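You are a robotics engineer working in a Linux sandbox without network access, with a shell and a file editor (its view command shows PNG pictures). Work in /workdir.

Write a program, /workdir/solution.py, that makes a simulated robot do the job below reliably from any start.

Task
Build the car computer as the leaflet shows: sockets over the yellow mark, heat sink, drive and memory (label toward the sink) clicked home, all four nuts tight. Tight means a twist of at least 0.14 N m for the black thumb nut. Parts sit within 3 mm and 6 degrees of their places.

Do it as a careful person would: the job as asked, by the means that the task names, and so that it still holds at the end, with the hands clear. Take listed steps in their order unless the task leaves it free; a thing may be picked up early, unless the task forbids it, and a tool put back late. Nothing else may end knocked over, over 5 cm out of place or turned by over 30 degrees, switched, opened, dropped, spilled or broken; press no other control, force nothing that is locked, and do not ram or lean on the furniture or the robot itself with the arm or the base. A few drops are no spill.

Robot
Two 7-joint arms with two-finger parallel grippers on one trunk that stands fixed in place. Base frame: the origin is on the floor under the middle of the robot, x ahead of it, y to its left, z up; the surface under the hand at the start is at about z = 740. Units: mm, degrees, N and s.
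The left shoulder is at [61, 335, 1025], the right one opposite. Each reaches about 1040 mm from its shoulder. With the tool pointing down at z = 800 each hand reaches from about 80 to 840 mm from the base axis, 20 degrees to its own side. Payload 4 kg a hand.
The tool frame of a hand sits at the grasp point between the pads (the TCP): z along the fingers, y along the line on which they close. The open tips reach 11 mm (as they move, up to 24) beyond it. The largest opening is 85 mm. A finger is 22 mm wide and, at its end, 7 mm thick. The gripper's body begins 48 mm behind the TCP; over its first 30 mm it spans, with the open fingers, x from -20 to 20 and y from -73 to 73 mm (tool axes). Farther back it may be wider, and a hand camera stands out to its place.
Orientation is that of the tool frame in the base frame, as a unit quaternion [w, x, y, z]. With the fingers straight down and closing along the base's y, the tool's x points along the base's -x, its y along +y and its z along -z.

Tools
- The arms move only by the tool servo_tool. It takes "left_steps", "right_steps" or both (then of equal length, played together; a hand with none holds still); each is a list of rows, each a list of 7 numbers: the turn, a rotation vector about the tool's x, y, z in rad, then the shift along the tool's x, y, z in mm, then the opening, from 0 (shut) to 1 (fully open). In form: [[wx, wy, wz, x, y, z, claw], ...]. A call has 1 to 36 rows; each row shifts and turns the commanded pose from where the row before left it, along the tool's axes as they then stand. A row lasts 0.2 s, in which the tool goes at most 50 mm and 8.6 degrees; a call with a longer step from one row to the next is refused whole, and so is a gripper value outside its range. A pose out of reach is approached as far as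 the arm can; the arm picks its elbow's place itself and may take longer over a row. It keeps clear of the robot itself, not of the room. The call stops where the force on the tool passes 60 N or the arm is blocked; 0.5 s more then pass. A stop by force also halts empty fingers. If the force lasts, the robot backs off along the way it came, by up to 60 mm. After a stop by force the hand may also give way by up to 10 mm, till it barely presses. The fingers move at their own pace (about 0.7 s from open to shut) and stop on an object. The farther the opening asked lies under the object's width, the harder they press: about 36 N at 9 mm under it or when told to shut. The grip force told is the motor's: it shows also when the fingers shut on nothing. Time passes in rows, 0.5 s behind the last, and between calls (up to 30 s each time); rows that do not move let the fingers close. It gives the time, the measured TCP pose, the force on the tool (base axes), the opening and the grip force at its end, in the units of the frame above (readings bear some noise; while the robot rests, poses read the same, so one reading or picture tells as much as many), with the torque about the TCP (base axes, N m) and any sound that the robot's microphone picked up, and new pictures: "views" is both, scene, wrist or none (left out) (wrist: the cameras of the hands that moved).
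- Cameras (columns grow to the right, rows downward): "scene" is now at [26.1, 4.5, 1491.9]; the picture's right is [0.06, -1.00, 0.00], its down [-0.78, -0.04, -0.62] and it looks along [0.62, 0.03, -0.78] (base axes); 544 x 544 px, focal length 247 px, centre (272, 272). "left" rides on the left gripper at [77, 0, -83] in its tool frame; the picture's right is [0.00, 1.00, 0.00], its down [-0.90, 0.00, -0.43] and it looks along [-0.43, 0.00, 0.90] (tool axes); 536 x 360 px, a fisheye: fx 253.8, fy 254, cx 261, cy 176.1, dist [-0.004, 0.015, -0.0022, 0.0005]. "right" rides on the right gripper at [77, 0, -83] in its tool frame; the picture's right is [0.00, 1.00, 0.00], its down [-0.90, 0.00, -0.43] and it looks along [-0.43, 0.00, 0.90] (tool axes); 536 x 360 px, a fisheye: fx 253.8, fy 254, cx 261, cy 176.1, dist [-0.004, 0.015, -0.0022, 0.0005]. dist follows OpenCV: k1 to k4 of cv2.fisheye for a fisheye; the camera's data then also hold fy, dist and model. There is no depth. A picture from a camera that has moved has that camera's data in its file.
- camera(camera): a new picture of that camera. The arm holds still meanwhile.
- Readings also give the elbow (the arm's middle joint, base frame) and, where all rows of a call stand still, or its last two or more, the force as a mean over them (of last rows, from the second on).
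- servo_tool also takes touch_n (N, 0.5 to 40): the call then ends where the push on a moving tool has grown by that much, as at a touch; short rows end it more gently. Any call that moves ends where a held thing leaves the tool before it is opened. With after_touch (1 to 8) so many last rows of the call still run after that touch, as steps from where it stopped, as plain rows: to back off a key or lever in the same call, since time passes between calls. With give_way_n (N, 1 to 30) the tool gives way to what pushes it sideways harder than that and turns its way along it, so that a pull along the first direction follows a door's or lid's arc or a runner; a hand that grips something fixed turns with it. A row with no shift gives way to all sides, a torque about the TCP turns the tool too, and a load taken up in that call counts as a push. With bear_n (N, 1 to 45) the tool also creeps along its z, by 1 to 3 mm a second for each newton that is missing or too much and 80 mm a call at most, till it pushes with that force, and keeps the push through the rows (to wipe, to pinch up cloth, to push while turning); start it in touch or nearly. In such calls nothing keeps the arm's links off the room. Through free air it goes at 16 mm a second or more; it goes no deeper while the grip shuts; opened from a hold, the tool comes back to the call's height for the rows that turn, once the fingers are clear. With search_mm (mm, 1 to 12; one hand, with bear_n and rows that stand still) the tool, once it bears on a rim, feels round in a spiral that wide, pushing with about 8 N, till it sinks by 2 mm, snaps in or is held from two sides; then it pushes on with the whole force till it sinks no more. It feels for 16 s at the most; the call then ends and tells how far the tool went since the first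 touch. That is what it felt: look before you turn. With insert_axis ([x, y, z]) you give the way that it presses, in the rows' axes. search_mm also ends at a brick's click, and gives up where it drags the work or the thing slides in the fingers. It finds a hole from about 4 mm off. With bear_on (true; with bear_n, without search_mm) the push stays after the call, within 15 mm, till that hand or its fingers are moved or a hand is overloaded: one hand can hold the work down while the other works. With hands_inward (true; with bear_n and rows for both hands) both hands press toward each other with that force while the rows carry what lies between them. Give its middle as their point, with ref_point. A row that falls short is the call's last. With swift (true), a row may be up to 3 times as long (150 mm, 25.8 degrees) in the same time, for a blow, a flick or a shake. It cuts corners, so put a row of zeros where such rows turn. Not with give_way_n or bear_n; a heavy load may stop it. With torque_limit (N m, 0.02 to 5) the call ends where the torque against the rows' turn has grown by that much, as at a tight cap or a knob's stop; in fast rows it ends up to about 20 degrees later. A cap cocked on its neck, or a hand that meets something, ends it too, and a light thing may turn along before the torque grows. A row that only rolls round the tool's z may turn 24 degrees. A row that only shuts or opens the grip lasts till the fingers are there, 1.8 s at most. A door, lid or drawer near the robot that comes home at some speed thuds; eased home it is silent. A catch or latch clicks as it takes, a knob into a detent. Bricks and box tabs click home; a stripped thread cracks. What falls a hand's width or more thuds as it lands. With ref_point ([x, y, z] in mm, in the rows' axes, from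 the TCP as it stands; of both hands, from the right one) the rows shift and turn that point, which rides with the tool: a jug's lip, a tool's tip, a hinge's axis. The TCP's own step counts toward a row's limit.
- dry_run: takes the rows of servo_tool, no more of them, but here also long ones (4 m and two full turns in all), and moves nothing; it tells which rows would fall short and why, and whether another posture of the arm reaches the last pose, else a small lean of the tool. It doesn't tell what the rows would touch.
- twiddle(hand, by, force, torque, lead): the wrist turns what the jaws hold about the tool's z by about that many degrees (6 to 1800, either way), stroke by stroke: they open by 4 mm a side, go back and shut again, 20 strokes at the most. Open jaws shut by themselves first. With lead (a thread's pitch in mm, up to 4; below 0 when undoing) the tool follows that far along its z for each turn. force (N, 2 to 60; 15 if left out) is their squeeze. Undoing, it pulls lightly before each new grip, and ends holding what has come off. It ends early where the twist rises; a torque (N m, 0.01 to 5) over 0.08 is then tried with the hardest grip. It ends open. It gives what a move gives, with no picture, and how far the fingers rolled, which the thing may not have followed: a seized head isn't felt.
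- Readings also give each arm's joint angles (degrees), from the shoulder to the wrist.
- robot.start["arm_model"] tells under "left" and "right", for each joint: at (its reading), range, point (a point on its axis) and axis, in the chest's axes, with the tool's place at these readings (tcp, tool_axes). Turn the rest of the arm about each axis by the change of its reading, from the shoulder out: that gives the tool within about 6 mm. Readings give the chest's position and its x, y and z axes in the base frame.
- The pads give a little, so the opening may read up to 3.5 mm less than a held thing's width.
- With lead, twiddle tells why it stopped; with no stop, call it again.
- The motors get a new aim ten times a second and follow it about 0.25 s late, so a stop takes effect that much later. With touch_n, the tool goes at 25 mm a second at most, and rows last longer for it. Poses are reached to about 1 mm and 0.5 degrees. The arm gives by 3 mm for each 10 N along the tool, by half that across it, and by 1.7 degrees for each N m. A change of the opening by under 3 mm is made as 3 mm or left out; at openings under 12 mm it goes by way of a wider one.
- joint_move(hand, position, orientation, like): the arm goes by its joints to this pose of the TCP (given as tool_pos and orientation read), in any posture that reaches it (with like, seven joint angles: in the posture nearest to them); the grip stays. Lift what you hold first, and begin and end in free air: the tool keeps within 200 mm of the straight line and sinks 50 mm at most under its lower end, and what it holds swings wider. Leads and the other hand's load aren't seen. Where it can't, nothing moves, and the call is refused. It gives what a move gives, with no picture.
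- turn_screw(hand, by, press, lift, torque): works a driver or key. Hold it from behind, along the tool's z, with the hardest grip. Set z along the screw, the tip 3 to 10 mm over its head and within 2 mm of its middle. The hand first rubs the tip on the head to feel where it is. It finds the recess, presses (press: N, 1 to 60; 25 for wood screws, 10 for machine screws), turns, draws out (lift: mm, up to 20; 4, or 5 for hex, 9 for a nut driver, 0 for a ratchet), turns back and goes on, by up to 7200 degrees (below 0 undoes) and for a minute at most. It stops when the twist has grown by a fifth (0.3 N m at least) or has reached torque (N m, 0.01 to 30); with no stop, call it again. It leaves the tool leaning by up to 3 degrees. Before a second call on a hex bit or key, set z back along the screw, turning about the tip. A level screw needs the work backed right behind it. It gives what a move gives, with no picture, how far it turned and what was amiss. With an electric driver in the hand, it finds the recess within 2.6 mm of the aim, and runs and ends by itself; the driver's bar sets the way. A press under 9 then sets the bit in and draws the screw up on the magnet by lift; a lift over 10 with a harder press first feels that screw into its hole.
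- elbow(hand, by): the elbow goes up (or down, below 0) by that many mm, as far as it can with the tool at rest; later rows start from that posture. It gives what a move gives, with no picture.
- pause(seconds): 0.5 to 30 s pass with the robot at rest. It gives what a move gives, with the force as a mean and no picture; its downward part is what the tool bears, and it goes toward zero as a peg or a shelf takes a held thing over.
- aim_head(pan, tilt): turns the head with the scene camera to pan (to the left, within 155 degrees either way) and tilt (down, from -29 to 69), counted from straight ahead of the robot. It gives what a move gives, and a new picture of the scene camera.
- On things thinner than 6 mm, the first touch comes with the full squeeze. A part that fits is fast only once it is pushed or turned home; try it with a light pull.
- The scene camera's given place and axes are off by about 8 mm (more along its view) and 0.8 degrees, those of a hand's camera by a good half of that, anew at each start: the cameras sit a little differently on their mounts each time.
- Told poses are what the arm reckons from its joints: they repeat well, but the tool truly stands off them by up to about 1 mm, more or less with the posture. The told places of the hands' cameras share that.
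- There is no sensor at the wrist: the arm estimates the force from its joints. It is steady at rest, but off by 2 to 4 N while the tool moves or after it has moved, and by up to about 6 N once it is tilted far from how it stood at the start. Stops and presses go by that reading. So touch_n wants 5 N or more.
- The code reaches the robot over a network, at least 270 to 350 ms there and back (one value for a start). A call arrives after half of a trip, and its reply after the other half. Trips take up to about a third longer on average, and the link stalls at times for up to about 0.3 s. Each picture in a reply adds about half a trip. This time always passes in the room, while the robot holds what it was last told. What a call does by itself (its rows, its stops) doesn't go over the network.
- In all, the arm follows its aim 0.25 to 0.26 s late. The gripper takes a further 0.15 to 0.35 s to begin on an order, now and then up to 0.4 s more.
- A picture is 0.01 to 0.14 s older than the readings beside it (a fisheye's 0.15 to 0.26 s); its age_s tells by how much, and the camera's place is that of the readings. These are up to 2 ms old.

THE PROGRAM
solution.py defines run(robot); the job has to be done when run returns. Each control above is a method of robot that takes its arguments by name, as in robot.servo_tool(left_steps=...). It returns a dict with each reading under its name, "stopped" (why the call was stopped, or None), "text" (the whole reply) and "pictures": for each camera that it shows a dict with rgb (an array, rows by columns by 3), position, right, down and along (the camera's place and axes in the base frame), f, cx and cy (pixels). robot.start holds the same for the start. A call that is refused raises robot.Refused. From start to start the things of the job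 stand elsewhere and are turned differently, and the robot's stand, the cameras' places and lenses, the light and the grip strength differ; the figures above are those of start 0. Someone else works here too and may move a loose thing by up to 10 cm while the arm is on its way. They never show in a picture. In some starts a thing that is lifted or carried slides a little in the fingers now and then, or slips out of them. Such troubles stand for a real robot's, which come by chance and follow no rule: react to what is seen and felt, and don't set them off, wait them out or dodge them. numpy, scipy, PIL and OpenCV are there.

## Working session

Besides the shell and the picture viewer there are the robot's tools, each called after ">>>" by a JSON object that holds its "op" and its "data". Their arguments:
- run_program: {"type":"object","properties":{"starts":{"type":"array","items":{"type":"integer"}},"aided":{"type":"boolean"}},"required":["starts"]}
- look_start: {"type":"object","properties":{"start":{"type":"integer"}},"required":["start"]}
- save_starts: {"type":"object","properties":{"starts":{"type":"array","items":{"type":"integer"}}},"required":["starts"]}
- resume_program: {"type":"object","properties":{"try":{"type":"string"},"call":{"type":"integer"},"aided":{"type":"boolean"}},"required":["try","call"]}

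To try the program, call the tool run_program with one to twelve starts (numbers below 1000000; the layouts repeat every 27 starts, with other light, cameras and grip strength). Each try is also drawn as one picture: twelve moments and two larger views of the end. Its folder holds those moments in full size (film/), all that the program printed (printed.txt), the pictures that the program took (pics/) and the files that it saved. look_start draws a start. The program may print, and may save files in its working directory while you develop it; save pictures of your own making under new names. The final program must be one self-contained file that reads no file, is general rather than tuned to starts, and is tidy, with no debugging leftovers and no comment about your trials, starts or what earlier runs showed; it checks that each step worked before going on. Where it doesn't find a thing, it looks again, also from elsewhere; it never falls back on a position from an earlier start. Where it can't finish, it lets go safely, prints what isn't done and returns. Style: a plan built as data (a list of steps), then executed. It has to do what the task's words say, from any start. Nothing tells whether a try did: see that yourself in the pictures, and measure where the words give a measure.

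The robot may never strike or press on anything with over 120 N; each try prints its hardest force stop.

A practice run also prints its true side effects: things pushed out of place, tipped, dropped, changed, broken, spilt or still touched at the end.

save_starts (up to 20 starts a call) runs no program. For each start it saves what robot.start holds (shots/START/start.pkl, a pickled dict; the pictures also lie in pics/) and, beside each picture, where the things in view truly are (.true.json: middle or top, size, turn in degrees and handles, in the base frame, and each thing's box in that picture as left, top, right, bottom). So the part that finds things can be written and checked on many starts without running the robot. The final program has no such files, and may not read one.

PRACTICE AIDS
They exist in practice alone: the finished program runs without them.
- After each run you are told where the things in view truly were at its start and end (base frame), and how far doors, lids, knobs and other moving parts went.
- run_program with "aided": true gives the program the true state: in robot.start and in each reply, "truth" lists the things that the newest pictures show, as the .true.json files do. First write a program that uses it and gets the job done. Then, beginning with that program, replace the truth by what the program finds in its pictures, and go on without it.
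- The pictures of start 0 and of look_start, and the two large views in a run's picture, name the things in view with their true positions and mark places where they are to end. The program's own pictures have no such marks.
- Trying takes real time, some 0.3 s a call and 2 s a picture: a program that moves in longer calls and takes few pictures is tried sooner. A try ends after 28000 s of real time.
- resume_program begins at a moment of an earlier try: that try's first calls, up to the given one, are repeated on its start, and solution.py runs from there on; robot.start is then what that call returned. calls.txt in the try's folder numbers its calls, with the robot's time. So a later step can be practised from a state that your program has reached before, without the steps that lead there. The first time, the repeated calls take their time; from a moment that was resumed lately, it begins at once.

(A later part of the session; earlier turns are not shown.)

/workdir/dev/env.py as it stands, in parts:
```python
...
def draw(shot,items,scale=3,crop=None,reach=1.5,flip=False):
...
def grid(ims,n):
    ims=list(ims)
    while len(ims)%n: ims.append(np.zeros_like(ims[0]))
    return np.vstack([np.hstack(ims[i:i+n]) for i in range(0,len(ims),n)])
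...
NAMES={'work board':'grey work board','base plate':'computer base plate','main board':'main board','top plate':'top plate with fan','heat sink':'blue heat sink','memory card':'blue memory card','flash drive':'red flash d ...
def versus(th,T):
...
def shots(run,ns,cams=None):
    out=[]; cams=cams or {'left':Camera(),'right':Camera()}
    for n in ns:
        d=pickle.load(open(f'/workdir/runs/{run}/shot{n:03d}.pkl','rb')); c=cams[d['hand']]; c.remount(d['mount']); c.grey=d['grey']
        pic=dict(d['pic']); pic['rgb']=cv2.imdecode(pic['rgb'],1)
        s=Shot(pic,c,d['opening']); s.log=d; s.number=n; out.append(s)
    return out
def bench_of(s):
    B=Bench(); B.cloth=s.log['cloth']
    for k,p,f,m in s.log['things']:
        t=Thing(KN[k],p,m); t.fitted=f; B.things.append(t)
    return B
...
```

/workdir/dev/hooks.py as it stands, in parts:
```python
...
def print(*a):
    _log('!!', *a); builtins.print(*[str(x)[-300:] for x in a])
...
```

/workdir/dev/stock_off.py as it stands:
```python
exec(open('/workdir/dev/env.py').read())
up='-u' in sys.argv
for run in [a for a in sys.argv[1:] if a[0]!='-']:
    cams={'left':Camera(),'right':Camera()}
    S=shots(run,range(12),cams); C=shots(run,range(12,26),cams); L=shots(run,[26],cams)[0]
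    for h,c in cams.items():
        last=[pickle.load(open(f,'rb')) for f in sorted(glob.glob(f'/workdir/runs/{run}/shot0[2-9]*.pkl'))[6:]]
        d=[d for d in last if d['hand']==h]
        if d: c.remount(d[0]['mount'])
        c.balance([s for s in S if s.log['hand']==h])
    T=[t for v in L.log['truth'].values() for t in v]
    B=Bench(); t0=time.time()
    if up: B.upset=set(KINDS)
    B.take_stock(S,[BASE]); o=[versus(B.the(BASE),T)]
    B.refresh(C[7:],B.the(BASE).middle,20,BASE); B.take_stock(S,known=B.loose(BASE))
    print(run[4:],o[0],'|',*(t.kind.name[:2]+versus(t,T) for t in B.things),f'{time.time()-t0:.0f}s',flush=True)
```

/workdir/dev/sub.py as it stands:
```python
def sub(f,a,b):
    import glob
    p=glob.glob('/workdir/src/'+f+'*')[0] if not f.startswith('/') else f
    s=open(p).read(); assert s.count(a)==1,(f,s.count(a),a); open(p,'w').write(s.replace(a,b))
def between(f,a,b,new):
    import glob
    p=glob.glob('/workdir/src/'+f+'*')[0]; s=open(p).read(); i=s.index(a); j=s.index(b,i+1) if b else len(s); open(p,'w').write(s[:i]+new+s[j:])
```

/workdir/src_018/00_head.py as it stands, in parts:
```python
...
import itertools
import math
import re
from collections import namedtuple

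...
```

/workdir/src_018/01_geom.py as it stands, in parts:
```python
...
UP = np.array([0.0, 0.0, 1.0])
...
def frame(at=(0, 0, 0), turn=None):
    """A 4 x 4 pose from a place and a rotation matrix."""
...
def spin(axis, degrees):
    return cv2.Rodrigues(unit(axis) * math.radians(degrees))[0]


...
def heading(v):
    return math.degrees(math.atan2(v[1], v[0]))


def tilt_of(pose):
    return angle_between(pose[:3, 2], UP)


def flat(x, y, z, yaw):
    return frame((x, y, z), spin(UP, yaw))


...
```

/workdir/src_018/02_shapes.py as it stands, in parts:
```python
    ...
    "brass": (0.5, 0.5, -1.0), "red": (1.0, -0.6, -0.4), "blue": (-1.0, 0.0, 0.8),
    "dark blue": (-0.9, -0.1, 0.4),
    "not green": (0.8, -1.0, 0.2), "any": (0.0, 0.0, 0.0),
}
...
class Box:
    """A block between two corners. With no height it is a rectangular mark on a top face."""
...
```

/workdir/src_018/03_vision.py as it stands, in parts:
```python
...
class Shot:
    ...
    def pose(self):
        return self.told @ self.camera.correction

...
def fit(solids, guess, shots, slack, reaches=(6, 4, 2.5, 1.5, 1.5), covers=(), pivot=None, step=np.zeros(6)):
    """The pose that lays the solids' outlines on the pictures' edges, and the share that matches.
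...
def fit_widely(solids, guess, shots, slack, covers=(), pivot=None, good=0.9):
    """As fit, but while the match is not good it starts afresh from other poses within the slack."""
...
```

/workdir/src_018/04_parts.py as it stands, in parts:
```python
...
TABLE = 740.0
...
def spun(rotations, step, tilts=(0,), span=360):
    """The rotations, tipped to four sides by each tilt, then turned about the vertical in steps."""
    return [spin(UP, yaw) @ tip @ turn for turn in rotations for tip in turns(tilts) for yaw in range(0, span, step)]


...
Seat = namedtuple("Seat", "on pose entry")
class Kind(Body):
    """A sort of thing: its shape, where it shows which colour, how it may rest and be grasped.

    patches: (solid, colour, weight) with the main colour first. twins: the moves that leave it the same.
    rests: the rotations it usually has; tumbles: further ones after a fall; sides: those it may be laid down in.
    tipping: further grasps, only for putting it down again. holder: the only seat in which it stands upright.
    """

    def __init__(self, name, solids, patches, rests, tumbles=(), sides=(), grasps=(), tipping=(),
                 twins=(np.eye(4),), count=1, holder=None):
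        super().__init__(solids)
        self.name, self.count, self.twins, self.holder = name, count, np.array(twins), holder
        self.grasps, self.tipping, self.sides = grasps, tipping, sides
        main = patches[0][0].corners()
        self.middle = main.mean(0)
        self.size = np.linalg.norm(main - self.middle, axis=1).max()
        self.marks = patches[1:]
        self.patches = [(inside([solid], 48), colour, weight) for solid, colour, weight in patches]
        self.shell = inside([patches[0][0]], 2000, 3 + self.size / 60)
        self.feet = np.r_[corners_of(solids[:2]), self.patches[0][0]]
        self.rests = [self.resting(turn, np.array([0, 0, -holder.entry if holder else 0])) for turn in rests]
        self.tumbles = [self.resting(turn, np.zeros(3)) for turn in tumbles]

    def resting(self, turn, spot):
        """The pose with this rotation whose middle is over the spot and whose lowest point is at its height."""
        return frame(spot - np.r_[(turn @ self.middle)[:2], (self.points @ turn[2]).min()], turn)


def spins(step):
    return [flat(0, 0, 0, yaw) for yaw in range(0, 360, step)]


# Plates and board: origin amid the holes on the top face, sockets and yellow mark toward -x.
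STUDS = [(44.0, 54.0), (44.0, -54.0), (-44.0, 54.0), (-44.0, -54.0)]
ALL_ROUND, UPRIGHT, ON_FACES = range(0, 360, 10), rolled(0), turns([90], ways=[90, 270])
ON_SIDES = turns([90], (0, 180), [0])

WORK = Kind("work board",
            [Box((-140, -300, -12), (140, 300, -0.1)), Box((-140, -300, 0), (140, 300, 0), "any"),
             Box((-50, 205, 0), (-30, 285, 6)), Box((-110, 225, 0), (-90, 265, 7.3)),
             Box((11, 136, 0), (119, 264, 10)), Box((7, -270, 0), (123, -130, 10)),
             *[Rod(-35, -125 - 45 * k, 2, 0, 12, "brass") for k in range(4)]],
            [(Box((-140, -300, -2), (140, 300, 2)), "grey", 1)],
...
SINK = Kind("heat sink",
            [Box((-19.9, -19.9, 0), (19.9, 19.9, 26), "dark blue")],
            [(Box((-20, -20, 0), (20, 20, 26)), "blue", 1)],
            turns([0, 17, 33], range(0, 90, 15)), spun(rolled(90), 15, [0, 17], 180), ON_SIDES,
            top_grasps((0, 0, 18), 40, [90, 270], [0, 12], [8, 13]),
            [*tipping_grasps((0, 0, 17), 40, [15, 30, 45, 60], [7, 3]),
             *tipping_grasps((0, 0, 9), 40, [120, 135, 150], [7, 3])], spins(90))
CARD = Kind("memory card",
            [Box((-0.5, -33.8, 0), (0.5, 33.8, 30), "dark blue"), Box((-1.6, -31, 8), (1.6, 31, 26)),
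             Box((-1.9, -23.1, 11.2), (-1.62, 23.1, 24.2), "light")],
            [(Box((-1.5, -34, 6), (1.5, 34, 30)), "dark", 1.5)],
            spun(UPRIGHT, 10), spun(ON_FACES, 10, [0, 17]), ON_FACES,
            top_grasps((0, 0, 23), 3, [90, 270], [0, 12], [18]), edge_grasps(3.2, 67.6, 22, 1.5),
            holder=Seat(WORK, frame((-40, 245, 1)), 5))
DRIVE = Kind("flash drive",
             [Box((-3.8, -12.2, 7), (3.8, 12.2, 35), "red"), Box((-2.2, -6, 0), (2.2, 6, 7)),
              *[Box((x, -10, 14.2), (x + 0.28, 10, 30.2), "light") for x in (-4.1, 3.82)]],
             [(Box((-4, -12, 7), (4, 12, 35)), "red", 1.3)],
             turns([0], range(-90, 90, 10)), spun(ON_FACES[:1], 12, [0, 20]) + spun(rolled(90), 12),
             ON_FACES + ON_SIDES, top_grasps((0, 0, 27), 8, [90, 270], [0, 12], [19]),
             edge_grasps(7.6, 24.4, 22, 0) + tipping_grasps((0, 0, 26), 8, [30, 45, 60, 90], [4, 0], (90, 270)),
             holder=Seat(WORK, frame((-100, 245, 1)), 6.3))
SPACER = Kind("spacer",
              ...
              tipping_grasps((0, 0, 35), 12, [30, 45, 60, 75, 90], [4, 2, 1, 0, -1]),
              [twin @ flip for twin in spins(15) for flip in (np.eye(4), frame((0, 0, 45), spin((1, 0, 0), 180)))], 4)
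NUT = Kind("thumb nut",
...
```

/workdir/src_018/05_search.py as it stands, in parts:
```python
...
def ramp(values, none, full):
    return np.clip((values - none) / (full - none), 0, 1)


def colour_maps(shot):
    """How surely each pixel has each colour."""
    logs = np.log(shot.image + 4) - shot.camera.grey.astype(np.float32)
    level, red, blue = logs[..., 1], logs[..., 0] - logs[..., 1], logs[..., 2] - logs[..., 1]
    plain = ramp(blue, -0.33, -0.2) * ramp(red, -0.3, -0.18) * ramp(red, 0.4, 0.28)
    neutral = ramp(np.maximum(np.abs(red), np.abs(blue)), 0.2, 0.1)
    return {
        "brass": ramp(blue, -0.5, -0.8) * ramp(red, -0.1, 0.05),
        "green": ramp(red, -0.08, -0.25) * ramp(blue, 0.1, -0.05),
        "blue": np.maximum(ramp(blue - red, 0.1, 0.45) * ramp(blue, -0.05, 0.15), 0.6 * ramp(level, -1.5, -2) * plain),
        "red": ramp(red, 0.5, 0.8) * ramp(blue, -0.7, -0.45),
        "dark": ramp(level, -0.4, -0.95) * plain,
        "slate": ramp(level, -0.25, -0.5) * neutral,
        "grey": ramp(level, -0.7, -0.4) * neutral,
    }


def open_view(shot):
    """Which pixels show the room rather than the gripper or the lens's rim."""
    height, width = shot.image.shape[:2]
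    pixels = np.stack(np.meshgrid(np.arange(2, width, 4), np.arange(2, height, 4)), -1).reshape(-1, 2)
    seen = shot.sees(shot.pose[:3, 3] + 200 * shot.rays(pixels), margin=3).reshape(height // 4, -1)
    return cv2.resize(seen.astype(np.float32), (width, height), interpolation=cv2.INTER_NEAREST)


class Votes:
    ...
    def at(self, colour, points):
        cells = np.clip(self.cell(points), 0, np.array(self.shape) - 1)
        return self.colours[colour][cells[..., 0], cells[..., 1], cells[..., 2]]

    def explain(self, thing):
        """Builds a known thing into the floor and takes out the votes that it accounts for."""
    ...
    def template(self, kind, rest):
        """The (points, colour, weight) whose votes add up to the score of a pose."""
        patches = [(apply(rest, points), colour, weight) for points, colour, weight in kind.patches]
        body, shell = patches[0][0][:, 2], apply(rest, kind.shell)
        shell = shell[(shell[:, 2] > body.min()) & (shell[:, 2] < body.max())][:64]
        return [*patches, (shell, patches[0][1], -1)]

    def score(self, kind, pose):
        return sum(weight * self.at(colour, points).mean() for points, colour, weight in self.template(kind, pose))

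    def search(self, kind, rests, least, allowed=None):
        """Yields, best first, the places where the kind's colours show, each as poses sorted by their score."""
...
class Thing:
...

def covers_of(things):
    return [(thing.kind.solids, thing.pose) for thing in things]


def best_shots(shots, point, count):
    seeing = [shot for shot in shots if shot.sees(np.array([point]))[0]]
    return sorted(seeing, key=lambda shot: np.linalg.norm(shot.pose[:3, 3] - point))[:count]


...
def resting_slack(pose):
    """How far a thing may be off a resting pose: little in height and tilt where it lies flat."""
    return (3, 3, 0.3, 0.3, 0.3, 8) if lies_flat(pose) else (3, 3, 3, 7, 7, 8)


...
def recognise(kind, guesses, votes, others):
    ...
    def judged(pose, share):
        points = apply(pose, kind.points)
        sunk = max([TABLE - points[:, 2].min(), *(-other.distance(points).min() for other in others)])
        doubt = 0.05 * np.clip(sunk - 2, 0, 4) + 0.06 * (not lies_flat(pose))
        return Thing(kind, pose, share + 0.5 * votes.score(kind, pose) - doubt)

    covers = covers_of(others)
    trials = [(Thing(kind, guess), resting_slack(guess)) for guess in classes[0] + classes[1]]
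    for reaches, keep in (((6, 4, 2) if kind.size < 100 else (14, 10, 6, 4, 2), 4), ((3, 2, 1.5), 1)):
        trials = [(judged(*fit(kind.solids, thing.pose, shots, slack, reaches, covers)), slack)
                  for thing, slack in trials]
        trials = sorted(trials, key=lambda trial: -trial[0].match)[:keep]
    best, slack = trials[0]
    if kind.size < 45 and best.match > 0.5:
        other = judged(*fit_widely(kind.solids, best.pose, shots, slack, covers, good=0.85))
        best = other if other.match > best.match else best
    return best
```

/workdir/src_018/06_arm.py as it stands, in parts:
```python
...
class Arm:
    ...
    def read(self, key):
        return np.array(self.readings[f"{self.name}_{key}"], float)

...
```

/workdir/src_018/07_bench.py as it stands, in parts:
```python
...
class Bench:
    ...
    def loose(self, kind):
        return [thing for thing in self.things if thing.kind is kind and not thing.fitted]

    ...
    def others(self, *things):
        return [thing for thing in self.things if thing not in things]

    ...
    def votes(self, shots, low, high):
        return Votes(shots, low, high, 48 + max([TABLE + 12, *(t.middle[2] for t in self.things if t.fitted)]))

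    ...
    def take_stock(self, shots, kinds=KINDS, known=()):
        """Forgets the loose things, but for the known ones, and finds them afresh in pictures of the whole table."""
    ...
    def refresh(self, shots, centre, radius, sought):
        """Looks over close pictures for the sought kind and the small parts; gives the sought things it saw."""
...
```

View /tmp/cards.png

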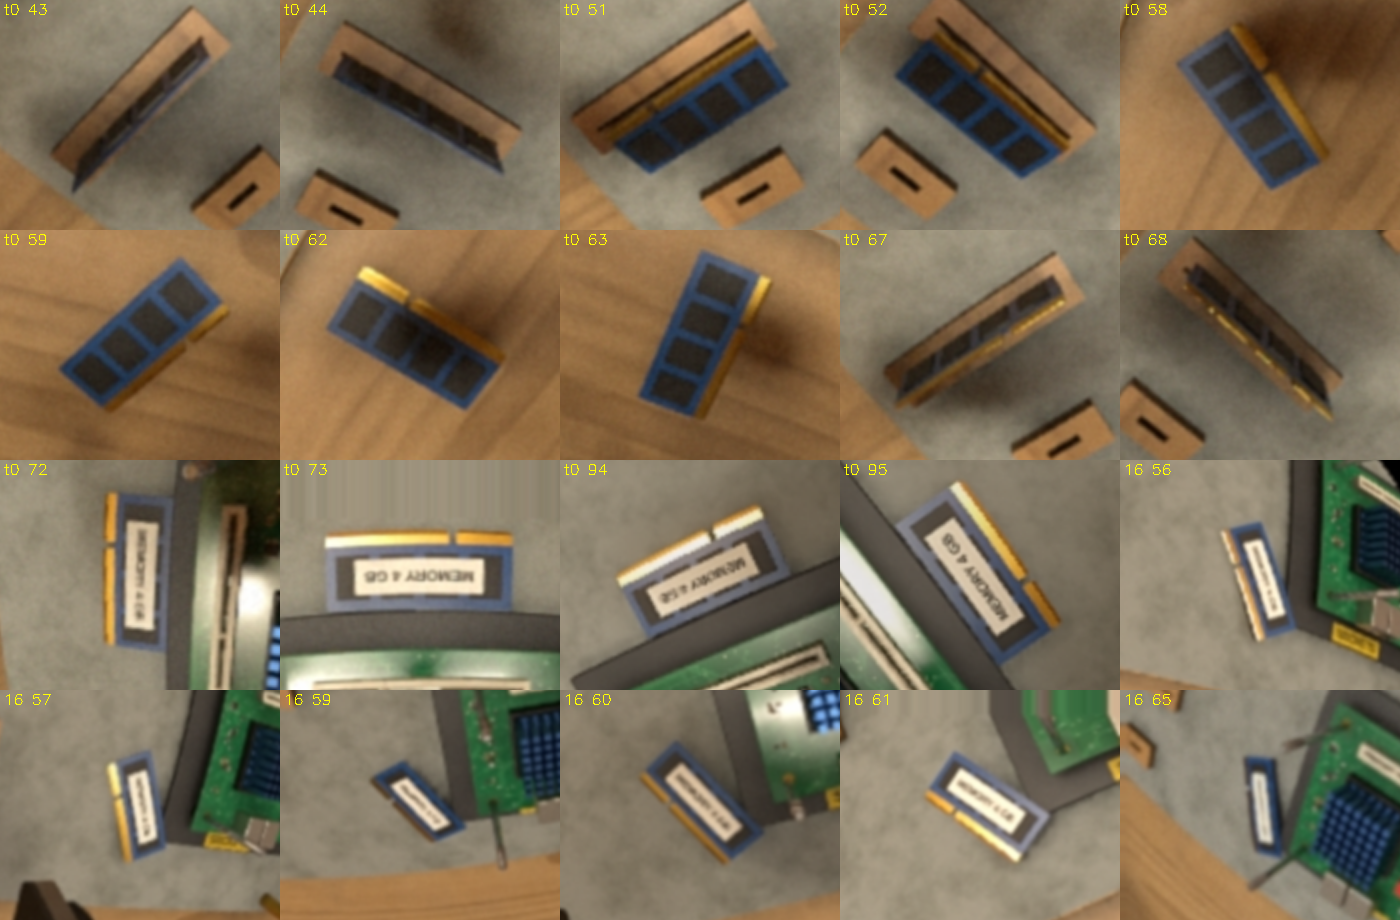

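```bash
cd /workdir && cat > /tmp/ed.py <<'E'
exec(open('/workdir/dev/sub.py').read())
sub('02','''    "dark blue": (-0.9, -0.1, 0.4),
    "not green": (0.8, -1.0, 0.2), "any": (0.0, 0.0, 0.0),''','''    "dark blue": (-0.9, -0.1, 0.4), "not blue": (0.1, -0.3, -0.7), "not green": (0.8, -1.0, 0.2),
    "any": (0.0, 0.0, 0.0),''')
sub('04','''    tipping: further grasps, only for putting it down again. holder: the only seat in which it stands upright.
''','''    tipping: further grasps, only for putting it down again. holder: the only seat in which it stands upright.
    lookalikes: the moves that leave it nearly the same.
''')
sub('04','''twins=(np.eye(4),), count=1, holder=None):''','''twins=(np.eye(4),), count=1, holder=None, lookalikes=()):''')
sub('04','''        self.grasps, self.tipping, self.sides = grasps, tipping, sides
''','''        self.grasps, self.tipping, self.sides, self.lookalikes = grasps, tipping, sides, lookalikes
''')
sub('04','''def spins(step):
    return [flat(0, 0, 0, yaw) for yaw in range(0, 360, step)]
''','''def spins(step):
    return [flat(0, 0, 0, yaw) for yaw in range(0, 360, step)]


def flips(height, axes):
    """Half turns about some of the axes x, y and z, taken through a point at this height."""
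    return [frame(height * UP, spin(np.eye(3)["xyz".index(axis)], 180)) @ frame(-height * UP) for axis in axes]
''')
between('04','CARD = Kind(','            spun(UPRIGHT, 10), spun(ON_FACES','''CARD = Kind("memory card",
            [Box((-0.5, -33.7, 5.2), (0.5, 33.7, 30), "dark blue"), Box((-0.5, -33.7, 0), (0.5, 33.7, 5.2), "any"),
             *[Box((-1.6, y - 6, 8.7), (1.6, y + 6, 25.7), "not blue") for y in (-24, -8, 8, 24)],
             Box((-1.9, -23, 10.6), (-1.62, 23, 24), "light")],
            [(Box((-1.5, -34, 6), (1.5, 34, 30)), "card", 1.5), (Box((-1, -33, 0.5), (1, 33, 4.5)), "brass", 0.3)],
''')
sub('04','''holder=Seat(WORK, frame((-40, 245, 1)), 5))''','''holder=Seat(WORK, frame((-40, 245, 1)), 5), lookalikes=flips(17.6, "xyz"))''')
sub('04','''Box((-2.2, -6, 0), (2.2, 6, 7)),''','''Box((-2.2, -6, 0), (2.2, 6, 7), "any"),''')
sub('04','''holder=Seat(WORK, frame((-100, 245, 1)), 6.3))''','''holder=Seat(WORK, frame((-100, 245, 1)), 6.3), lookalikes=flips(21, "x"))''')
sub('04','''[twin @ flip for twin in spins(15) for flip in (np.eye(4), frame((0, 0, 45), spin((1, 0, 0), 180)))], 4)''','''[twin @ flip for twin in spins(15) for flip in (np.eye(4), *flips(22.5, "x"))], 4)''')
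between('05','    return {\n        "brass"','def open_view','''    bluish, dark = ramp(blue - red, 0.1, 0.45) * ramp(blue, -0.05, 0.15), ramp(level, -0.4, -0.95) * plain
    return {
        "brass": ramp(blue, -0.5, -0.8) * ramp(red, -0.1, 0.05),
        "green": ramp(red, -0.08, -0.25) * ramp(blue, 0.1, -0.05),
        "blue": np.maximum(bluish, 0.6 * ramp(level, -1.5, -2) * plain),
        "red": ramp(red, 0.5, 0.8) * ramp(blue, -0.7, -0.45),
        "dark": dark,
        "card": np.max([bluish, dark, ramp(level, 0.15, 0.3) * plain], axis=0),
        "slate": ramp(level, -0.25, -0.5) * neutral,
        "grey": ramp(level, -0.7, -0.4) * neutral,
    }


''')
sub('05','''    best, slack = trials[0]
    if kind.size < 45 and best.match > 0.5:
        other = judged(*fit_widely(kind.solids, best.pose, shots, slack, covers, good=0.85))
        best = other if other.match > best.match else best
    return best
''','''    best, slack = trials[0]
    if kind.size > 45 or best.match < 0.5:
        return best
    rivals = [best, judged(*fit_widely(kind.solids, best.pose, shots, slack, covers, good=0.85))]
    for flip in kind.lookalikes:
        guess = max(rivals[:2], key=lambda thing: thing.match).pose @ flip
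        rivals.append(judged(*fit(kind.solids, guess, shots, slack, (4, 2.5, 1.5, 1.5), covers)))
    return max(rivals, key=lambda thing: thing.match)
''')
E
python3 /tmp/ed.py
cat > dev/card_off.py <<'E'
"""Re-runs close looks for a kind on stored pictures: card_off.py KIND run:shots ..."""
exec(open('/workdir/dev/env.py').read())
import re
K=globals()[sys.argv[1]]
_rec=recognise
def cases(run):
    out=[]; on=False
    for l in open(f'/workdir/runs/{run}/log.txt'):
        if '=== begin' in l: on=l.strip().endswith({CARD:'memory',DRIVE:'drive',SINK:'heat sink'}[K])
        m=re.search(r'refresh #([\d,]+)',l)
        if on and m: out.append([int(x) for x in m.group(1).split(',')])
    return out
for a in sys.argv[2:]:
    run,*ns=a.split(':')
    for ns in ([[int(x) for x in ns[0].split(',')]] if ns else cases(run)[:1]):
        S=shots(run,ns); B=bench_of(S[-1]); T=S[-1].log['truth'][NAMES[K.name]]; c=np.array(T[0]['centre'],float)
        if ':' in a: B.upset={K}
        for t in B.loose(K): t.match=0; t.pose=K.resting(np.eye(3),np.r_[c[:2],TABLE])
        t0=time.time(); got=B.refresh(S,c,60 if len(ns)<3 else 130,K); o=''
        for g in got:
            o+=versus(g,T)+f" up{g.pose[2,:3].round(1)} x{heading(g.pose[:3,0]):.0f} z{heading(g.pose[:3,2]):.0f} | T{T[0]['tilt']} y{T[0]['yaw']} flips"
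            V=B.votes(S,c[:2]-100,c[:2]+100); oth=B.others(g)
            for t in oth: V.explain(t)
            for f in K.lookalikes:
                p,sh=fit(K.solids,g.pose@f,best_shots(S,g.middle,3),resting_slack(g.pose),(4,2.5,1.5,1.5),covers_of(oth)); o+=f" {sh+.5*V.score(K,p):.2f}"
        print(run,ns,o,f'{time.time()-t0:.0f}s',flush=True)
E
python3 dev/card_off.py CARD 018_start0:51,52,53,54,55 018_start0:58,59 018_start0:62,63 018_start0:67,68 018_start0:94,95 018_start0:94,95,96,97,98 018_start0:72,73 018_start16:56,57,59,60,61 018_start16:59,60 &
python3 dev/card_off.py CARD 018_start{0,1,3,5,12,16,20,23,24} 017_start15 017_start7; wait
```

```text
018_start0 [43, 44] 1.35[2,0,-1] up[-0.  0.  1.] x0 z-22 | T0 y-90.0 flips 1.07 0.84 1.02 2s
018_start1 [46, 47] 1.28[0,-1,-1] up[-0.  0.  1.] x0 z-36 | T0 y-90.0 flips 1.09 0.87 1.10 3s
018_start3 [57, 58] 1.31[-1,-0,-0] up[-0.  0.  1.] x0 z-9 | T0 y-90.0 flips 1.16 0.98 1.02 3s
018_start0 [51, 52, 53, 54, 55] 1.60[2,0,-2 T107/109 y179] up[ 1.  -0.  -0.3] x-180 z-178 | T109 y-89.0 flips 1.60 1.17 1.42 9s
018_start5 [46, 47] 1.39[1,-1,-0] up[-0.  0.  1.] x0 z-8 | T0 y-90.0 flips 1.14 0.94 1.07 2s
018_start12 [54, 55] 1.36[-0,1,-0] up[-0.  0.  1.] x-0 z-4 | T0 y-90.0 flips 1.06 0.78 0.93 2s
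018_start16 [43, 44] 1.32[-0,-1,-1] up[-0.  0.  1.] x0 z-25 | T0 y-90.0 flips 1.12 0.88 0.99 3s
018_start0 [58, 59] 1.79[2,-1,-2 T91/90 y-169] up[ 1.  0. -0.] x71 z60 | T90 y150.0 flips 1.53 1.30 1.49 7s
018_start20 [59, 60] 1.33[-1,-1,-0] up[-0. -0.  1.] x-0 z3 | T0 y-90.0 flips 1.11 0.91 1.05 3s
018_start23 [46, 47] 1.18[-1,-0,0] up[0. 0. 1.] x0 z-99 | T0 y-90.0 flips 1.16 0.96 0.94 2s
018_start0 [62, 63] 1.75[2,-0,-2 T90/90 y-70] up[1. 0. 0.] x-160 z91 | T90 y-180.0 flips 1.52 1.32 1.47 5s
018_start24 [54, 55] 1.25[1,-1,-1] up[-0.  0.  1.] x0 z-3 | T0 y-90.0 flips 1.08 0.86 0.96 3s
017_start15 [50, 51] 1.22[-0,2,-1] up[-0.  0.  1.] x0 z-11 | T0 y-90.0 flips 1.11 0.86 0.98 2s
018_start0 [67, 68] 1.33[2,0,-1 T180/180 y180] up[ 0.  0. -1.] x-0 z-3 | T180 y90.0 flips 1.28 1.00 1.06 5s
018_start0 [94, 95] 1.29[-4,1,-1 T90/90 y116] up[-1. -0.  0.] x-64 z-0 | T90 y90.0 flips 1.32 1.06 1.08 9s
018_start0 [94, 95, 96, 97, 98] 1.35[-4,1,-1 T90/90 y30] up[-1. -0. -0.] x-150 z-0 | T90 y90.0 flips 1.39 1.14 1.18 10s
018_start0 [72, 73] 1.38[2,0,-1 T90/90 y-36] up[-1. -0.  0.] x144 z180 | T90 y90.0 flips 1.37 1.09 1.18 9s
018_start16 [56, 57, 59, 60, 61] 1.05[-0,-1,-3 T90/83 y-93] up[-1. -0. -0.] x-154 z-63 | T83 y-151.0 flips 0.96 0.90 0.95 14s
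018_start16 [59, 60] 1.22[1,-0,2 T85/83 y-20] up[-1.  -0.   0.1] x-81 z-63 | T83 y-151.0 flips 0.98 0.89 1.08 7s
```

```bash
cd /workdir && cat > /tmp/v.py <<'E'
exec(open('/workdir/dev/env.py').read())
K=CARD; ims=[]
for run,ns in (('018_start0',[51,52,53,54,55]),('018_start0',[94,95]),('018_start23',[46,47])):
    S=shots(run,ns); B=bench_of(S[-1]); T=S[-1].log['truth'][NAMES[K.name]]; c=np.array(T[0]['centre'],float)
    B.upset={K}
    for t in B.loose(K): t.match=0; t.pose=K.resting(np.eye(3),np.r_[c[:2],TABLE])
    g=B.refresh(S,c,60,K)[0]
    V=B.votes(S,c[:2]-100,c[:2]+100); oth=B.others(g)
    for t in oth: V.explain(t)
    bs=best_shots(S,g.middle,3)
    for f in (np.eye(4),K.lookalikes[0]):
        p,sh=fit(K.solids,g.pose@f,bs,resting_slack(g.pose),(4,2.5,1.5,1.5),covers_of(oth))
        print(run,ns,round(sh,2),[round(float(w*V.at(c_,pts).mean()),2) for pts,c_,w in V.template(K,p)],p[:3,3].round(1),p[:3,2].round(2))
        ims+=[draw(s,[(K.solids,p)],3,(360,300)) for s in bs[:2]]
cv2.imwrite('/tmp/cards.png',grid(ims,4))
E
python3 /tmp/v.py
```

```text
018_start0 [51, 52, 53, 54, 55] 0.88 [1.49, 0.18, -0.19] [619.2 265.5 761.1] [-0.96 -0.03 -0.28]
018_start0 [51, 52, 53, 54, 55] 0.94 [1.46, 0.0, -0.14] [586.2 264.6 750.7] [0.95 0.03 0.31]
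018_start0 [94, 95] 1.0 [0.72, 0.0, -0.01] [702.8  21.8 752.9] [ 1.   -0.01  0.  ]
018_start0 [94, 95] 1.0 [0.65, 0.06, -0.05] [737.3  21.6 752.9] [-1.    0.01 -0.  ]
018_start23 [46, 47] 0.7 [1.19, 0.0, -0.26] [667.3 167.  753.2] [-0.   -0.01  1.  ]
018_start23 [46, 47] 0.73 [1.2, 0.0, -0.35] [667.5 166.8 788.3] [-0.  0. -1.]
```

View /tmp/cards.png

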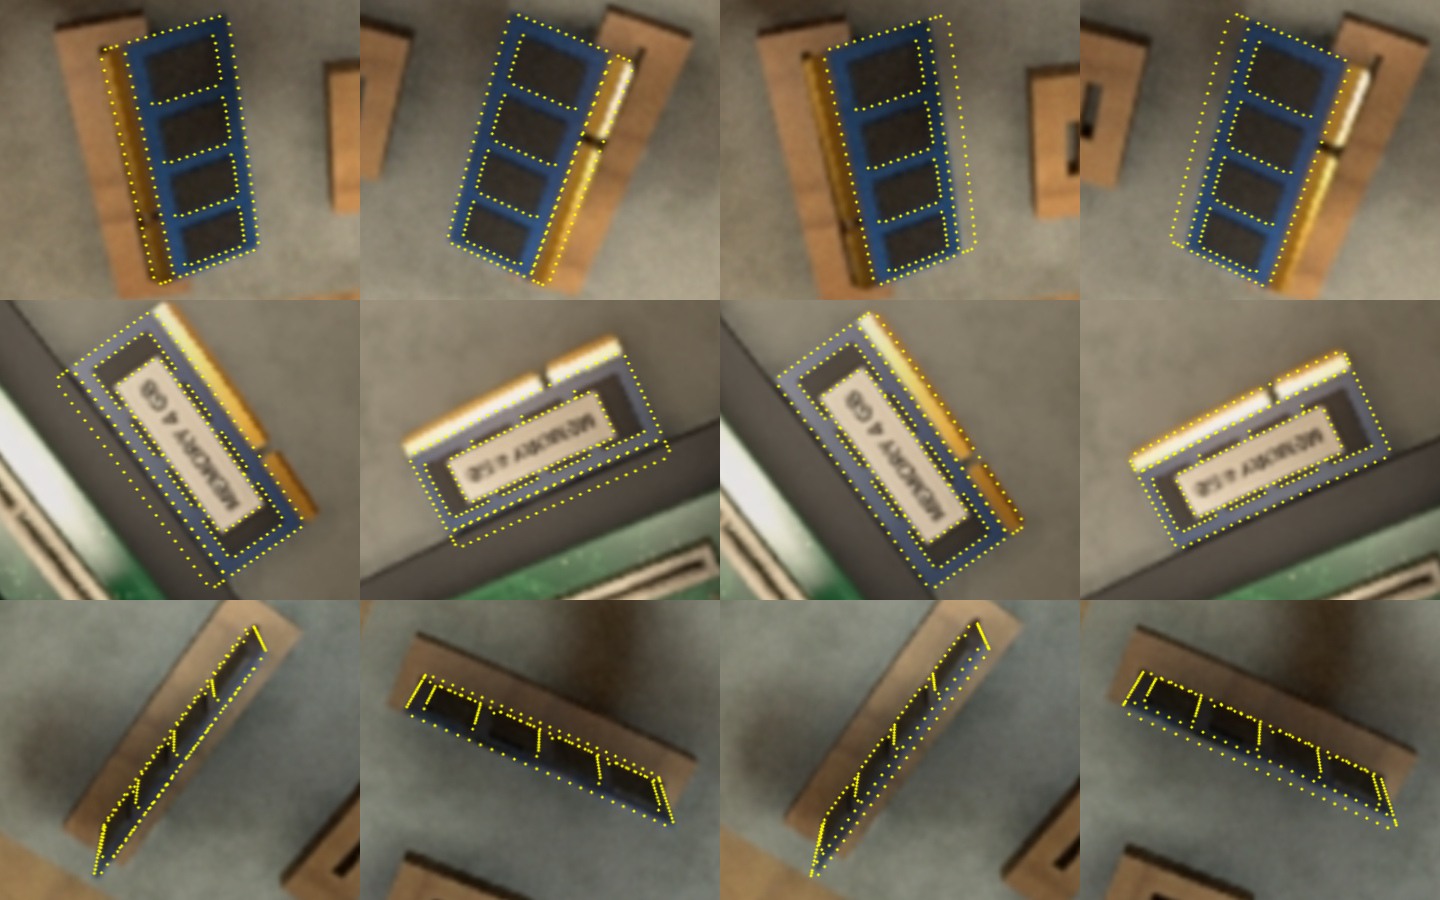

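```bash
cd /workdir && cat > /tmp/ed.py <<'E'
exec(open('/workdir/dev/sub.py').read())
sub('04','''(Box((-1, -33, 0.5), (1, 33, 4.5)), "brass", 0.3)]''','''(Box((-1, -33, 0.5), (1, 33, 4.5)), "gilt", 0.8)]''')
sub('05','''    bluish, dark = ramp(blue - red, 0.1, 0.45) * ramp(blue, -0.05, 0.15), ramp(level, -0.4, -0.95) * plain
    return {
        "brass": ramp(blue, -0.5, -0.8) * ramp(red, -0.1, 0.05),
''','''    bluish, dark = ramp(blue - red, 0.1, 0.45) * ramp(blue, -0.05, 0.15), ramp(level, -0.4, -0.95) * plain
    brass = ramp(blue, -0.5, -0.8) * ramp(red, -0.1, 0.05)
    return {
        "brass": brass,
        "gilt": np.maximum(brass, ramp(level, 0.25, 0.4)),
''')
between('05','    best, slack = trials[0]',None,'''    best, slack = trials[0]
    if kind.size > 45 or best.match < 0.5:
        return best
    best = max(best, judged(*fit_widely(kind.solids, best.pose, shots, slack, covers, good=0.85)), key=MATCH)
    flipped = [best.pose @ flip for flip in kind.lookalikes]
    return max([best, *(judged(*fit(kind.solids, guess, shots, slack, (4, 2.5, 1.5, 1.5), covers))
                        for guess in flipped if tilt_of(guess) < 135)], key=MATCH)


''')
sub('05','''def covers_of(things):''','''MATCH = operator.attrgetter("match")


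def covers_of(things):''')
sub('00','import math\n','import math\nimport operator\n')
E
python3 /tmp/ed.py
python3 dev/card_off.py CARD 018_start0:51,52,53,54,55 018_start0:58,59 018_start0:62,63  018_start0:94,95 018_start0:94,95,96,97,98 018_start0:72,73 018_start0:111,112 018_start0:128,129 018_start16:56,57,59,60,61 018_start16:59,60 &
python3 dev/card_off.py CARD 018_start{0,1,3,5,12,16,20,23,24} 017_start15 ; python3 dev/card_off.py DRIVE 018_start{0,1,3,5,12,16,20,23,24} 017_start15;  wait
```

```text
018_start0 [43, 44] 1.35[2,0,-1] up[-0.  0.  1.] x0 z-22 | T0 y-90.0 flips 1.07 0.84 1.02 2s
018_start1 [46, 47] 1.28[0,-1,-1] up[-0.  0.  1.] x0 z-36 | T0 y-90.0 flips 1.09 0.87 1.10 3s
018_start3 [57, 58] 1.31[-1,-0,-0] up[-0.  0.  1.] x0 z-9 | T0 y-90.0 flips 1.16 0.98 1.02 3s
018_start0 [51, 52, 53, 54, 55] 1.76[2,0,-2 T107/109 y179] up[ 1.  -0.  -0.3] x-180 z-178 | T109 y-89.0 flips 1.60 1.18 1.52 9s
018_start5 [46, 47] 1.39[1,-1,-0] up[-0.  0.  1.] x0 z-8 | T0 y-90.0 flips 1.14 0.94 1.07 2s
018_start12 [54, 55] 1.36[-0,1,-0] up[-0.  0.  1.] x-0 z-4 | T0 y-90.0 flips 1.06 0.78 0.93 2s
018_start16 [43, 44] 1.32[-0,-1,-1] up[-0.  0.  1.] x0 z-25 | T0 y-90.0 flips 1.12 0.88 0.99 2s
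018_start0 [58, 59] 1.97[2,-1,-2 T91/90 y-168] up[ 1.  0. -0.] x72 z60 | T90 y150.0 flips 1.54 1.30 1.66 7s
018_start20 [59, 60] 1.33[-1,-1,-0] up[-0. -0.  1.] x-0 z3 | T0 y-90.0 flips 1.11 0.91 1.05 3s
018_start23 [46, 47] 1.19[-1,-0,0] up[0. 0. 1.] x0 z-99 | T0 y-90.0 flips 1.16 0.96 0.94 2s
018_start0 [62, 63] 1.92[2,-0,-2 T90/90 y-70] up[1. 0. 0.] x-160 z91 | T90 y-180.0 flips 1.52 1.32 1.66 6s
018_start24 [54, 55] 1.25[1,-1,-1] up[-0.  0.  1.] x0 z-3 | T0 y-90.0 flips 1.08 0.86 0.96 3s
017_start15 [50, 51] 1.22[-0,2,-1] up[-0.  0.  1.] x0 z-11 | T0 y-90.0 flips 1.11 0.86 0.98 2s
018_start0 [38, 39] 1.17[2,0,-1] up[ 0. -0.  1.] x0 z110 | T0 y-90.0 flips 1.00 1s
018_start1 [41, 42] 1.15[-0,-1,-1] up[-0. -0.  1.] x-0 z56 | T0 y-90.0 flips 0.97 0s
018_start3 [52, 53] 1.19[-1,-0,-1] up[0. 0. 1.] x-0 z-162 | T0 y-90.0 flips 0.95 1s
018_start5 [41, 42] 1.10[1,-1,-1] up[0. 0. 1.] x-0 z-135 | T0 y-90.0 flips 0.90 1s
018_start12 [49, 50] 1.17[-0,1,-1] up[ 0. -0.  1.] x-0 z126 | T0 y-90.0 flips 1.00 1s
018_start16 [38, 39] 1.14[0,-1,-1] up[ 0. -0.  1.] x-0 z106 | T0 y-90.0 flips 0.93 1s
018_start20 [54, 55] 1.11[-1,-1,-0] up[ 0. -0.  1.] x-0 z163 | T0 y-90.0 flips 0.85 1s
018_start0 [94, 95] 1.54[0,1,-1 T89/90] up[-1. -0.  0.] x179 z180 | T90 y90.0 flips 1.35 1.04 1.31 9s
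018_start23 [41, 42] 1.16[-1,-0,-1] up[ 0. -0.  1.] x0 z158 | T0 y-90.0 flips 1.01 1s
018_start24 [38, 39] 1.12[1,-1,-1] up[ 0. -0.  1.] x-0 z161 | T0 y-90.0 flips 0.94 1s
017_start15 [45, 46] 1.21[-0,2,-1] up[0. 0. 1.] x-0 z-166 | T0 y-90.0 flips 1.03 0s
018_start0 [94, 95, 96, 97, 98] 1.52[0,1,-1 T90/90 y14] up[-1.  0.  0.] x-166 z180 | T90 y90.0 flips 1.39 1.17 1.37 11s
018_start0 [72, 73] 1.54[2,0,-1 T90/90 y-41] up[-1. -0.  0.] x139 z180 | T90 y90.0 flips 1.37 1.09 1.35 9s
018_start0 [111, 112] 1.56[2,1,-1 T90/90 y65] up[-1.  0.  0.] x-115 z180 | T90 y90.0 flips 1.33 1.06 1.37 9s
018_start0 [128, 129] 1.48[2,0,-1 T90/90 y-32] up[-1. -0.  0.] x148 z180 | T90 y90.0 flips 1.33 1.05 1.33 8s
018_start16 [56, 57, 59, 60, 61] 1.13[-0,-1,-3 T90/83 y-93] up[-1. -0. -0.] x-154 z-63 | T83 y-151.0 flips 0.96 0.90 1.04 13s
018_start16 [59, 60] 1.23[1,-0,2 T85/83 y-20] up[-1.  -0.   0.1] x-81 z-63 | T83 y-151.0 flips 0.98 0.89 1.09 8s
```

```bash
cd /workdir && cat > /tmp/v.py <<'E'
exec(open('/workdir/dev/env.py').read())
for run,a in (('018_start0',82),('018_start0',99),('018_start0',116),('018_start16',56),('018_start16',78),('018_start16',107)):
    S=shots(run,range(a,a+12)); B=bench_of(S[-1]); B.upset={CARD}; T=[t for v in S[-1].log['truth'].values() for t in v]
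    t0=time.time(); B.take_stock(S); print(run,a,*(t.kind.name[:2]+versus(t,T) for t in B.things if not t.fitted),f'{time.time()-t0:.0f}s',flush=True)
E
python3 /tmp/v.py & python3 dev/stock_off.py 018_start{0,1,3,5,12,20,23} 016_start8; wait; grep -nE "hold #" runs/018_start3/log.txt | cut -c1-190 | sed -n 8,30p
```

```text
018_start0 82 wo1.05[1,-0,-1] to0.84[-0,2,-3] me1.26[2,0,-1 T90/90 y58] sp1.10[-0,0,0] sp1.09[1,0,0] sp1.08[2,-1,-0] sp1.07[-0,0,0] th1.22[0,0,0 T2/0] th1.21[1,0,0] th1.16[0,0,-0] th0.96[0,0,0] 19s
start0 1.19[2,-0,-1] | wo0.92[1,0,-1] ba1.40[2,0,-1] ma1.38[2,0,-2] he1.23[2,-1,-1] to0.73[1,1,-4 y-5] fl0.98[1,-0,-2] sp1.13[0,0,0] sp1.12[-0,1,0] sp1.06[0,1,0] sp0.91[-0,0,-0] th1.22[0,1,0] th1.17[-0,0,-0] th1.15[0,0,-0] th1.03[1,0,1] 29s
018_start0 99 wo1.06[1,-0,-1] to0.93[0,1,-3] me1.24[3,0,-0 T90/90 y70] sp1.12[-0,0,-0] sp1.10[1,0,0] sp1.08[-0,0,-0] sp1.08[2,-1,-0] th1.24[0,0,-0] th1.21[1,0,0] th1.19[0,0,-0] th0.98[0,0,-0] 19s
start1 1.28[1,-0,-2] | wo1.17[1,-1,-1] ba1.33[-1,-1,-1] ma1.17[-1,-1,-1] he1.20[-0,-0,-2] to1.11[1,-1,-1] fl0.86[-0,-1,-2] me1.21[-0,-1,-2] sp1.31[0,-1,0] sp1.30[0,-1,0] sp1.17[1,-1,-0] sp1.05[1,-1,-0] th1.34[1,-0,-0 T2/0] th1.26[1,-1,0] th1.20[0,-1,-1] th1.01[1,-1,0 T180/180] 26s
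018_start0 116 wo1.06[1,-0,-1] to0.98[0,0,-2] me1.31[3,0,-1 T88/90 y17] sp1.12[-0,0,0] sp1.12[-0,0,0] sp1.08[0,0,-0] sp1.08[2,-1,-1] th1.20[0,0,0 T2/0] th1.19[0,0,-0] th1.16[0,0,0] th0.96[-0,0,0] 18s
018_start16 56 wo0.93[-1,1,-1] to0.91[-1,2,-3] me1.17[-0,-1,0 T90/83 y-138] sp1.07[-1,-0,0] sp0.98[0,1,0] sp0.96[-0,1,-0] sp0.85[-1,-0,0] th1.18[-0,0,0] th0.98[1,2,0 T5/0] th0.97[-0,0,-0] th0.96[0,1,0] 23s
start3 1.29[-1,-1,-1] | wo1.12[-1,-1,-1] ba1.41[-0,-0,-0] ma1.39[-0,-0,-1] he1.27[-1,-0,1 T19/20] to0.87[0,1,-4] fl0.96[-1,-0,0] me1.17[-1,-0,0] sp1.18[-1,-1,-1] sp1.14[-1,-1,-0 T90/90] sp1.07[-1,-0,1] sp0.86[1,-0,-1] th1.21[1,-1,0] th1.16[1,-1,-0] th1.04[1,-1,0] th0.92(571,-296) 33s
018_start16 78 wo0.91[-1,1,-1] to0.90[-0,1,-3] me1.17[0,-1,0 T91/83 y38] sp1.06[-1,-0,0] sp0.94[1,1,-0] sp0.93[-0,2,0] sp0.88[-2,-0,0] th1.01[-1,0,0] th1.01[1,2,0] th0.97[-0,1,0] th0.93[-0,0,-0] 22s
start5 1.19[1,-0,-1] | wo1.07[1,0,-1] ba1.40[0,-1,-1] ma1.41[1,-0,-2] he1.08[-0,-1,-2 T14/14] to0.99[1,2,-3] fl0.88[0,-1,-2] me1.10[0,-1,-1] sp1.24[1,1,-1] sp1.19[2,1,-1] sp1.08[1,1,-1] sp0.89[1,1,0] th1.22[2,1,-1] th1.19[2,1,-1] th1.13[1,1,-0 T2/0] th1.08[1,-1,4 T179/180] 31s
018_start16 107 wo0.96[-1,-0,-1] to0.99[-0,2,-3] me1.11[-0,-0,-2 T90/83 y-79] sp0.92[1,1,-1] sp0.91[-1,2,1] sp0.91[-1,-0,0] sp0.88[-1,0,-0] th1.14[-1,0,0] th1.10[1,0,0] th0.96[-0,1,0] th0.96[-1,2,0] 21s
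start12 1.33[-1,1,-2] | wo1.18[-1,0,-1] ba1.41[-1,1,-1] ma1.43[0,0,-1] he1.09[-2,-1,-2] to1.13[-1,0,-2] fl0.98[-1,1,-1] sp1.31[-1,0,0] sp1.26[-1,1,0] sp1.23[-1,1,0] sp1.18[-1,1,0] th1.26[-1,1,-0] th1.24[-1,1,-0] th1.24[-1,1,-0] th1.17[-1,1,-0] 28s
start20 0.75[-1,0,-2 T8/8] | wo0.92[-2,-1,-1] ba1.03[-1,-0,-1 T8/8] ma1.20[-0,-1,-1] he1.03[-0,1,-1] to1.23[0,0,-1] fl0.74[-1,-0,0] me1.17[0,1,1] sp1.26[1,0,0] sp1.20[0,0,-0] sp1.01[1,0,0] sp0.94[-0,1,1] th1.31[1,0,0] th1.31[1,-0,-0] th1.21[1,0,-0 T2/0] th1.13[1,-0,-1 T90/90] 26s
start23 1.31[0,0,-1] | wo1.18[0,1,-1] ba1.41[-1,-0,-1] ma1.31[0,0,-1] he1.04[1,0,-3] to1.05[0,0,-2] fl1.05[-1,-0,0 y-2] me0.99[-1,1,-1] sp1.14[0,1,0] sp1.04[0,1,0] sp0.98[1,1,1] sp0.84[1,0,1] th1.38[0,0,-0] th1.27[0,0,1] th1.25[0,0,-0] th1.00[1,0,1 T180/180] 32s
128:[212|429]  hold #61 share 0.77 change [0. 0. 0.] [0. 0. 0.] total [-0.  -0.3 -0.1] [0. 0. 0.]  vs[-0,-1,-2 y-90.0 T0]
148:[231|464]  hold #65 share 1.00 change [0.  0.1 0.1] [ 0.2  0.  -0. ] total [0.  0.2 0.3] [ 0.2  0.  -0. ]  vs[-0,-0,0 y-175.0 T0]
151:[233|466]  hold #66 share 0.98 change [-0.  -0.1  0. ] [-0.1  0.  -0. ] total [0.  0.1 0.3] [ 0.1  0.1 -0. ]  vs[-0,-1,-0 y-175.0 T0]
174:[260|516]  hold #72 share 1.00 change [-0.   0.4  0.8] [ 0.3 -0.1  0. ] total [-0.   0.5  0.6] [ 0.3 -0.1  0. ]  vs[1,-0,0 y-129.0 T1]
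177:[262|518]  hold #73 share 0.95 change [-0.  -0.2  0.1] [-0.2  0.  -0. ] total [-0.   0.3  0.7] [ 0.1 -0.   0. ]  vs[1,0,0 y-129.0 T0]
200:[289|571]  hold #79 share 1.00 change [-0.  -0.2  0.3] [-0.1  0.1  0. ] total [-0.  -0.3  0.7] [-0.1  0.1  0. ]  vs[-1,-1,-0 y129.0 T1]
203:[291|573]  hold #80 share 0.96 change [ 0. -0.  0.] [-0.  0.  0.] total [-0.  -0.3  0.7] [-0.2  0.1  0. ]  vs[-1,-0,0 y129.0 T1]
230:[321|637]  hold #86 share 0.97 change [-0.  -0.6 -0. ] [-1.4  0.   0. ] total [-0. -1.  0.] [-1.4  0.   0. ]  vs[1,-1,-0 y-172.0 T2]
245:[339|671]  hold #90 share 0.26 change [0. 0. 0.] [0. 0. 0.] total [-0.  -0.4  0.2] [0. 0. 0.]  vs[-0,-1,13 y-171.0 T1]
248:[341|673]  hold #91 share 0.29 change [0. 0. 0.] [0. 0. 0.] total [-0.  -0.4  0.2] [0. 0. 0.]  vs[-0,-0,14 y-171.0 T1]
274:[369|741]  hold #97 share 0.65 change [ 0.2 -0.1  0.6] [-0.3  0.3 -0.1] total [-0.1 -0.1  0.7] [-0.3  0.3 -0.1]  vs[0,-0,-2 y-90.0 T1]
277:[371|743]  hold #98 share 0.68 change [-0.1  0.1  0.2] [ 0.  -0.2  0. ] total [-0.2 -0.   0.9] [-0.3  0.1 -0. ]  vs[1,-0,-2 y-90.0 T0]
299:[396|786]  hold #104 share 0.70 change [-0.1  0.3 -1.1] [-0.2  0.   0. ] total [-0.1  0.9 -0.9] [-0.2  0.   0. ]  vs[0,-0,-2 y147.0 T0]
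302:[398|787]  hold #105 share 0.53 change [ 0.1 -0.4  0.3] [ 0.  0. -0.] total [ 0.   0.5 -0.6] [-0.2  0.  -0. ]  vs[0,0,-1 y139.0 T0]
331:[426|1025]  hold #109 share 0.55 change [ 0.   0.2 -0. ] [-0.1  0.   0. ] total [0.  0.1 0.4] [-0.1  0.   0. ]  vs[0,-0,-1 y3.0 T0]
334:[428|1027]  hold #110 share 0.57 change [-0.1 -0.2 -0.8] [-0.3 -0.  -0. ] total [-0.  -0.1 -0.4] [-0.3  0.  -0. ]  vs[1,-1,-2 y2.0 T0]
366:[467|1287]  hold #117 share 0.50 change [ 0.1  0.3 -0.2] [-0.1 -0.  -0. ] total [ 0.1  0.5 -0.9] [-0.1 -0.  -0. ]  vs[0,-0,-1 y-81.0 T0]
369:[469|1289]  hold #118 share 0.53 change [-0.1 -0.3 -0.5] [-0.2  0.   0. ] total [-0.1  0.2 -1.5] [-0.3 -0.   0. ]  vs[0,0,-1 y-81.0 T0]
396:[496|1524]  hold #122 share 0.57 change [-0.   0.2 -0.6] [-0.3 -0.  -0. ] total [-0.  -0.1 -0.9] [-0.3 -0.  -0. ]  vs[1,-0,-1 y180.0 T0]
399:[498|1526]  hold #123 share 0.45 change [ 0.1 -0.1  0.3] [-0.  0.  0.] total [ 0.1 -0.2 -0.7] [-0.3  0.   0. ]  vs[0,-0,-1 y179.0 T0]Traceback (most recent call last):
  File "/workdir/dev/stock_off.py", line 5, in <module>
    S=shots(run,range(12),cams); C=shots(run,range(12,26),cams); L=shots(run,[26],cams)[0]
  File "<string>", line 62, in shots
FileNotFoundError: [Errno 2] No such file or directory: '/workdir/runs/016_start8/shot001.pkl'
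```

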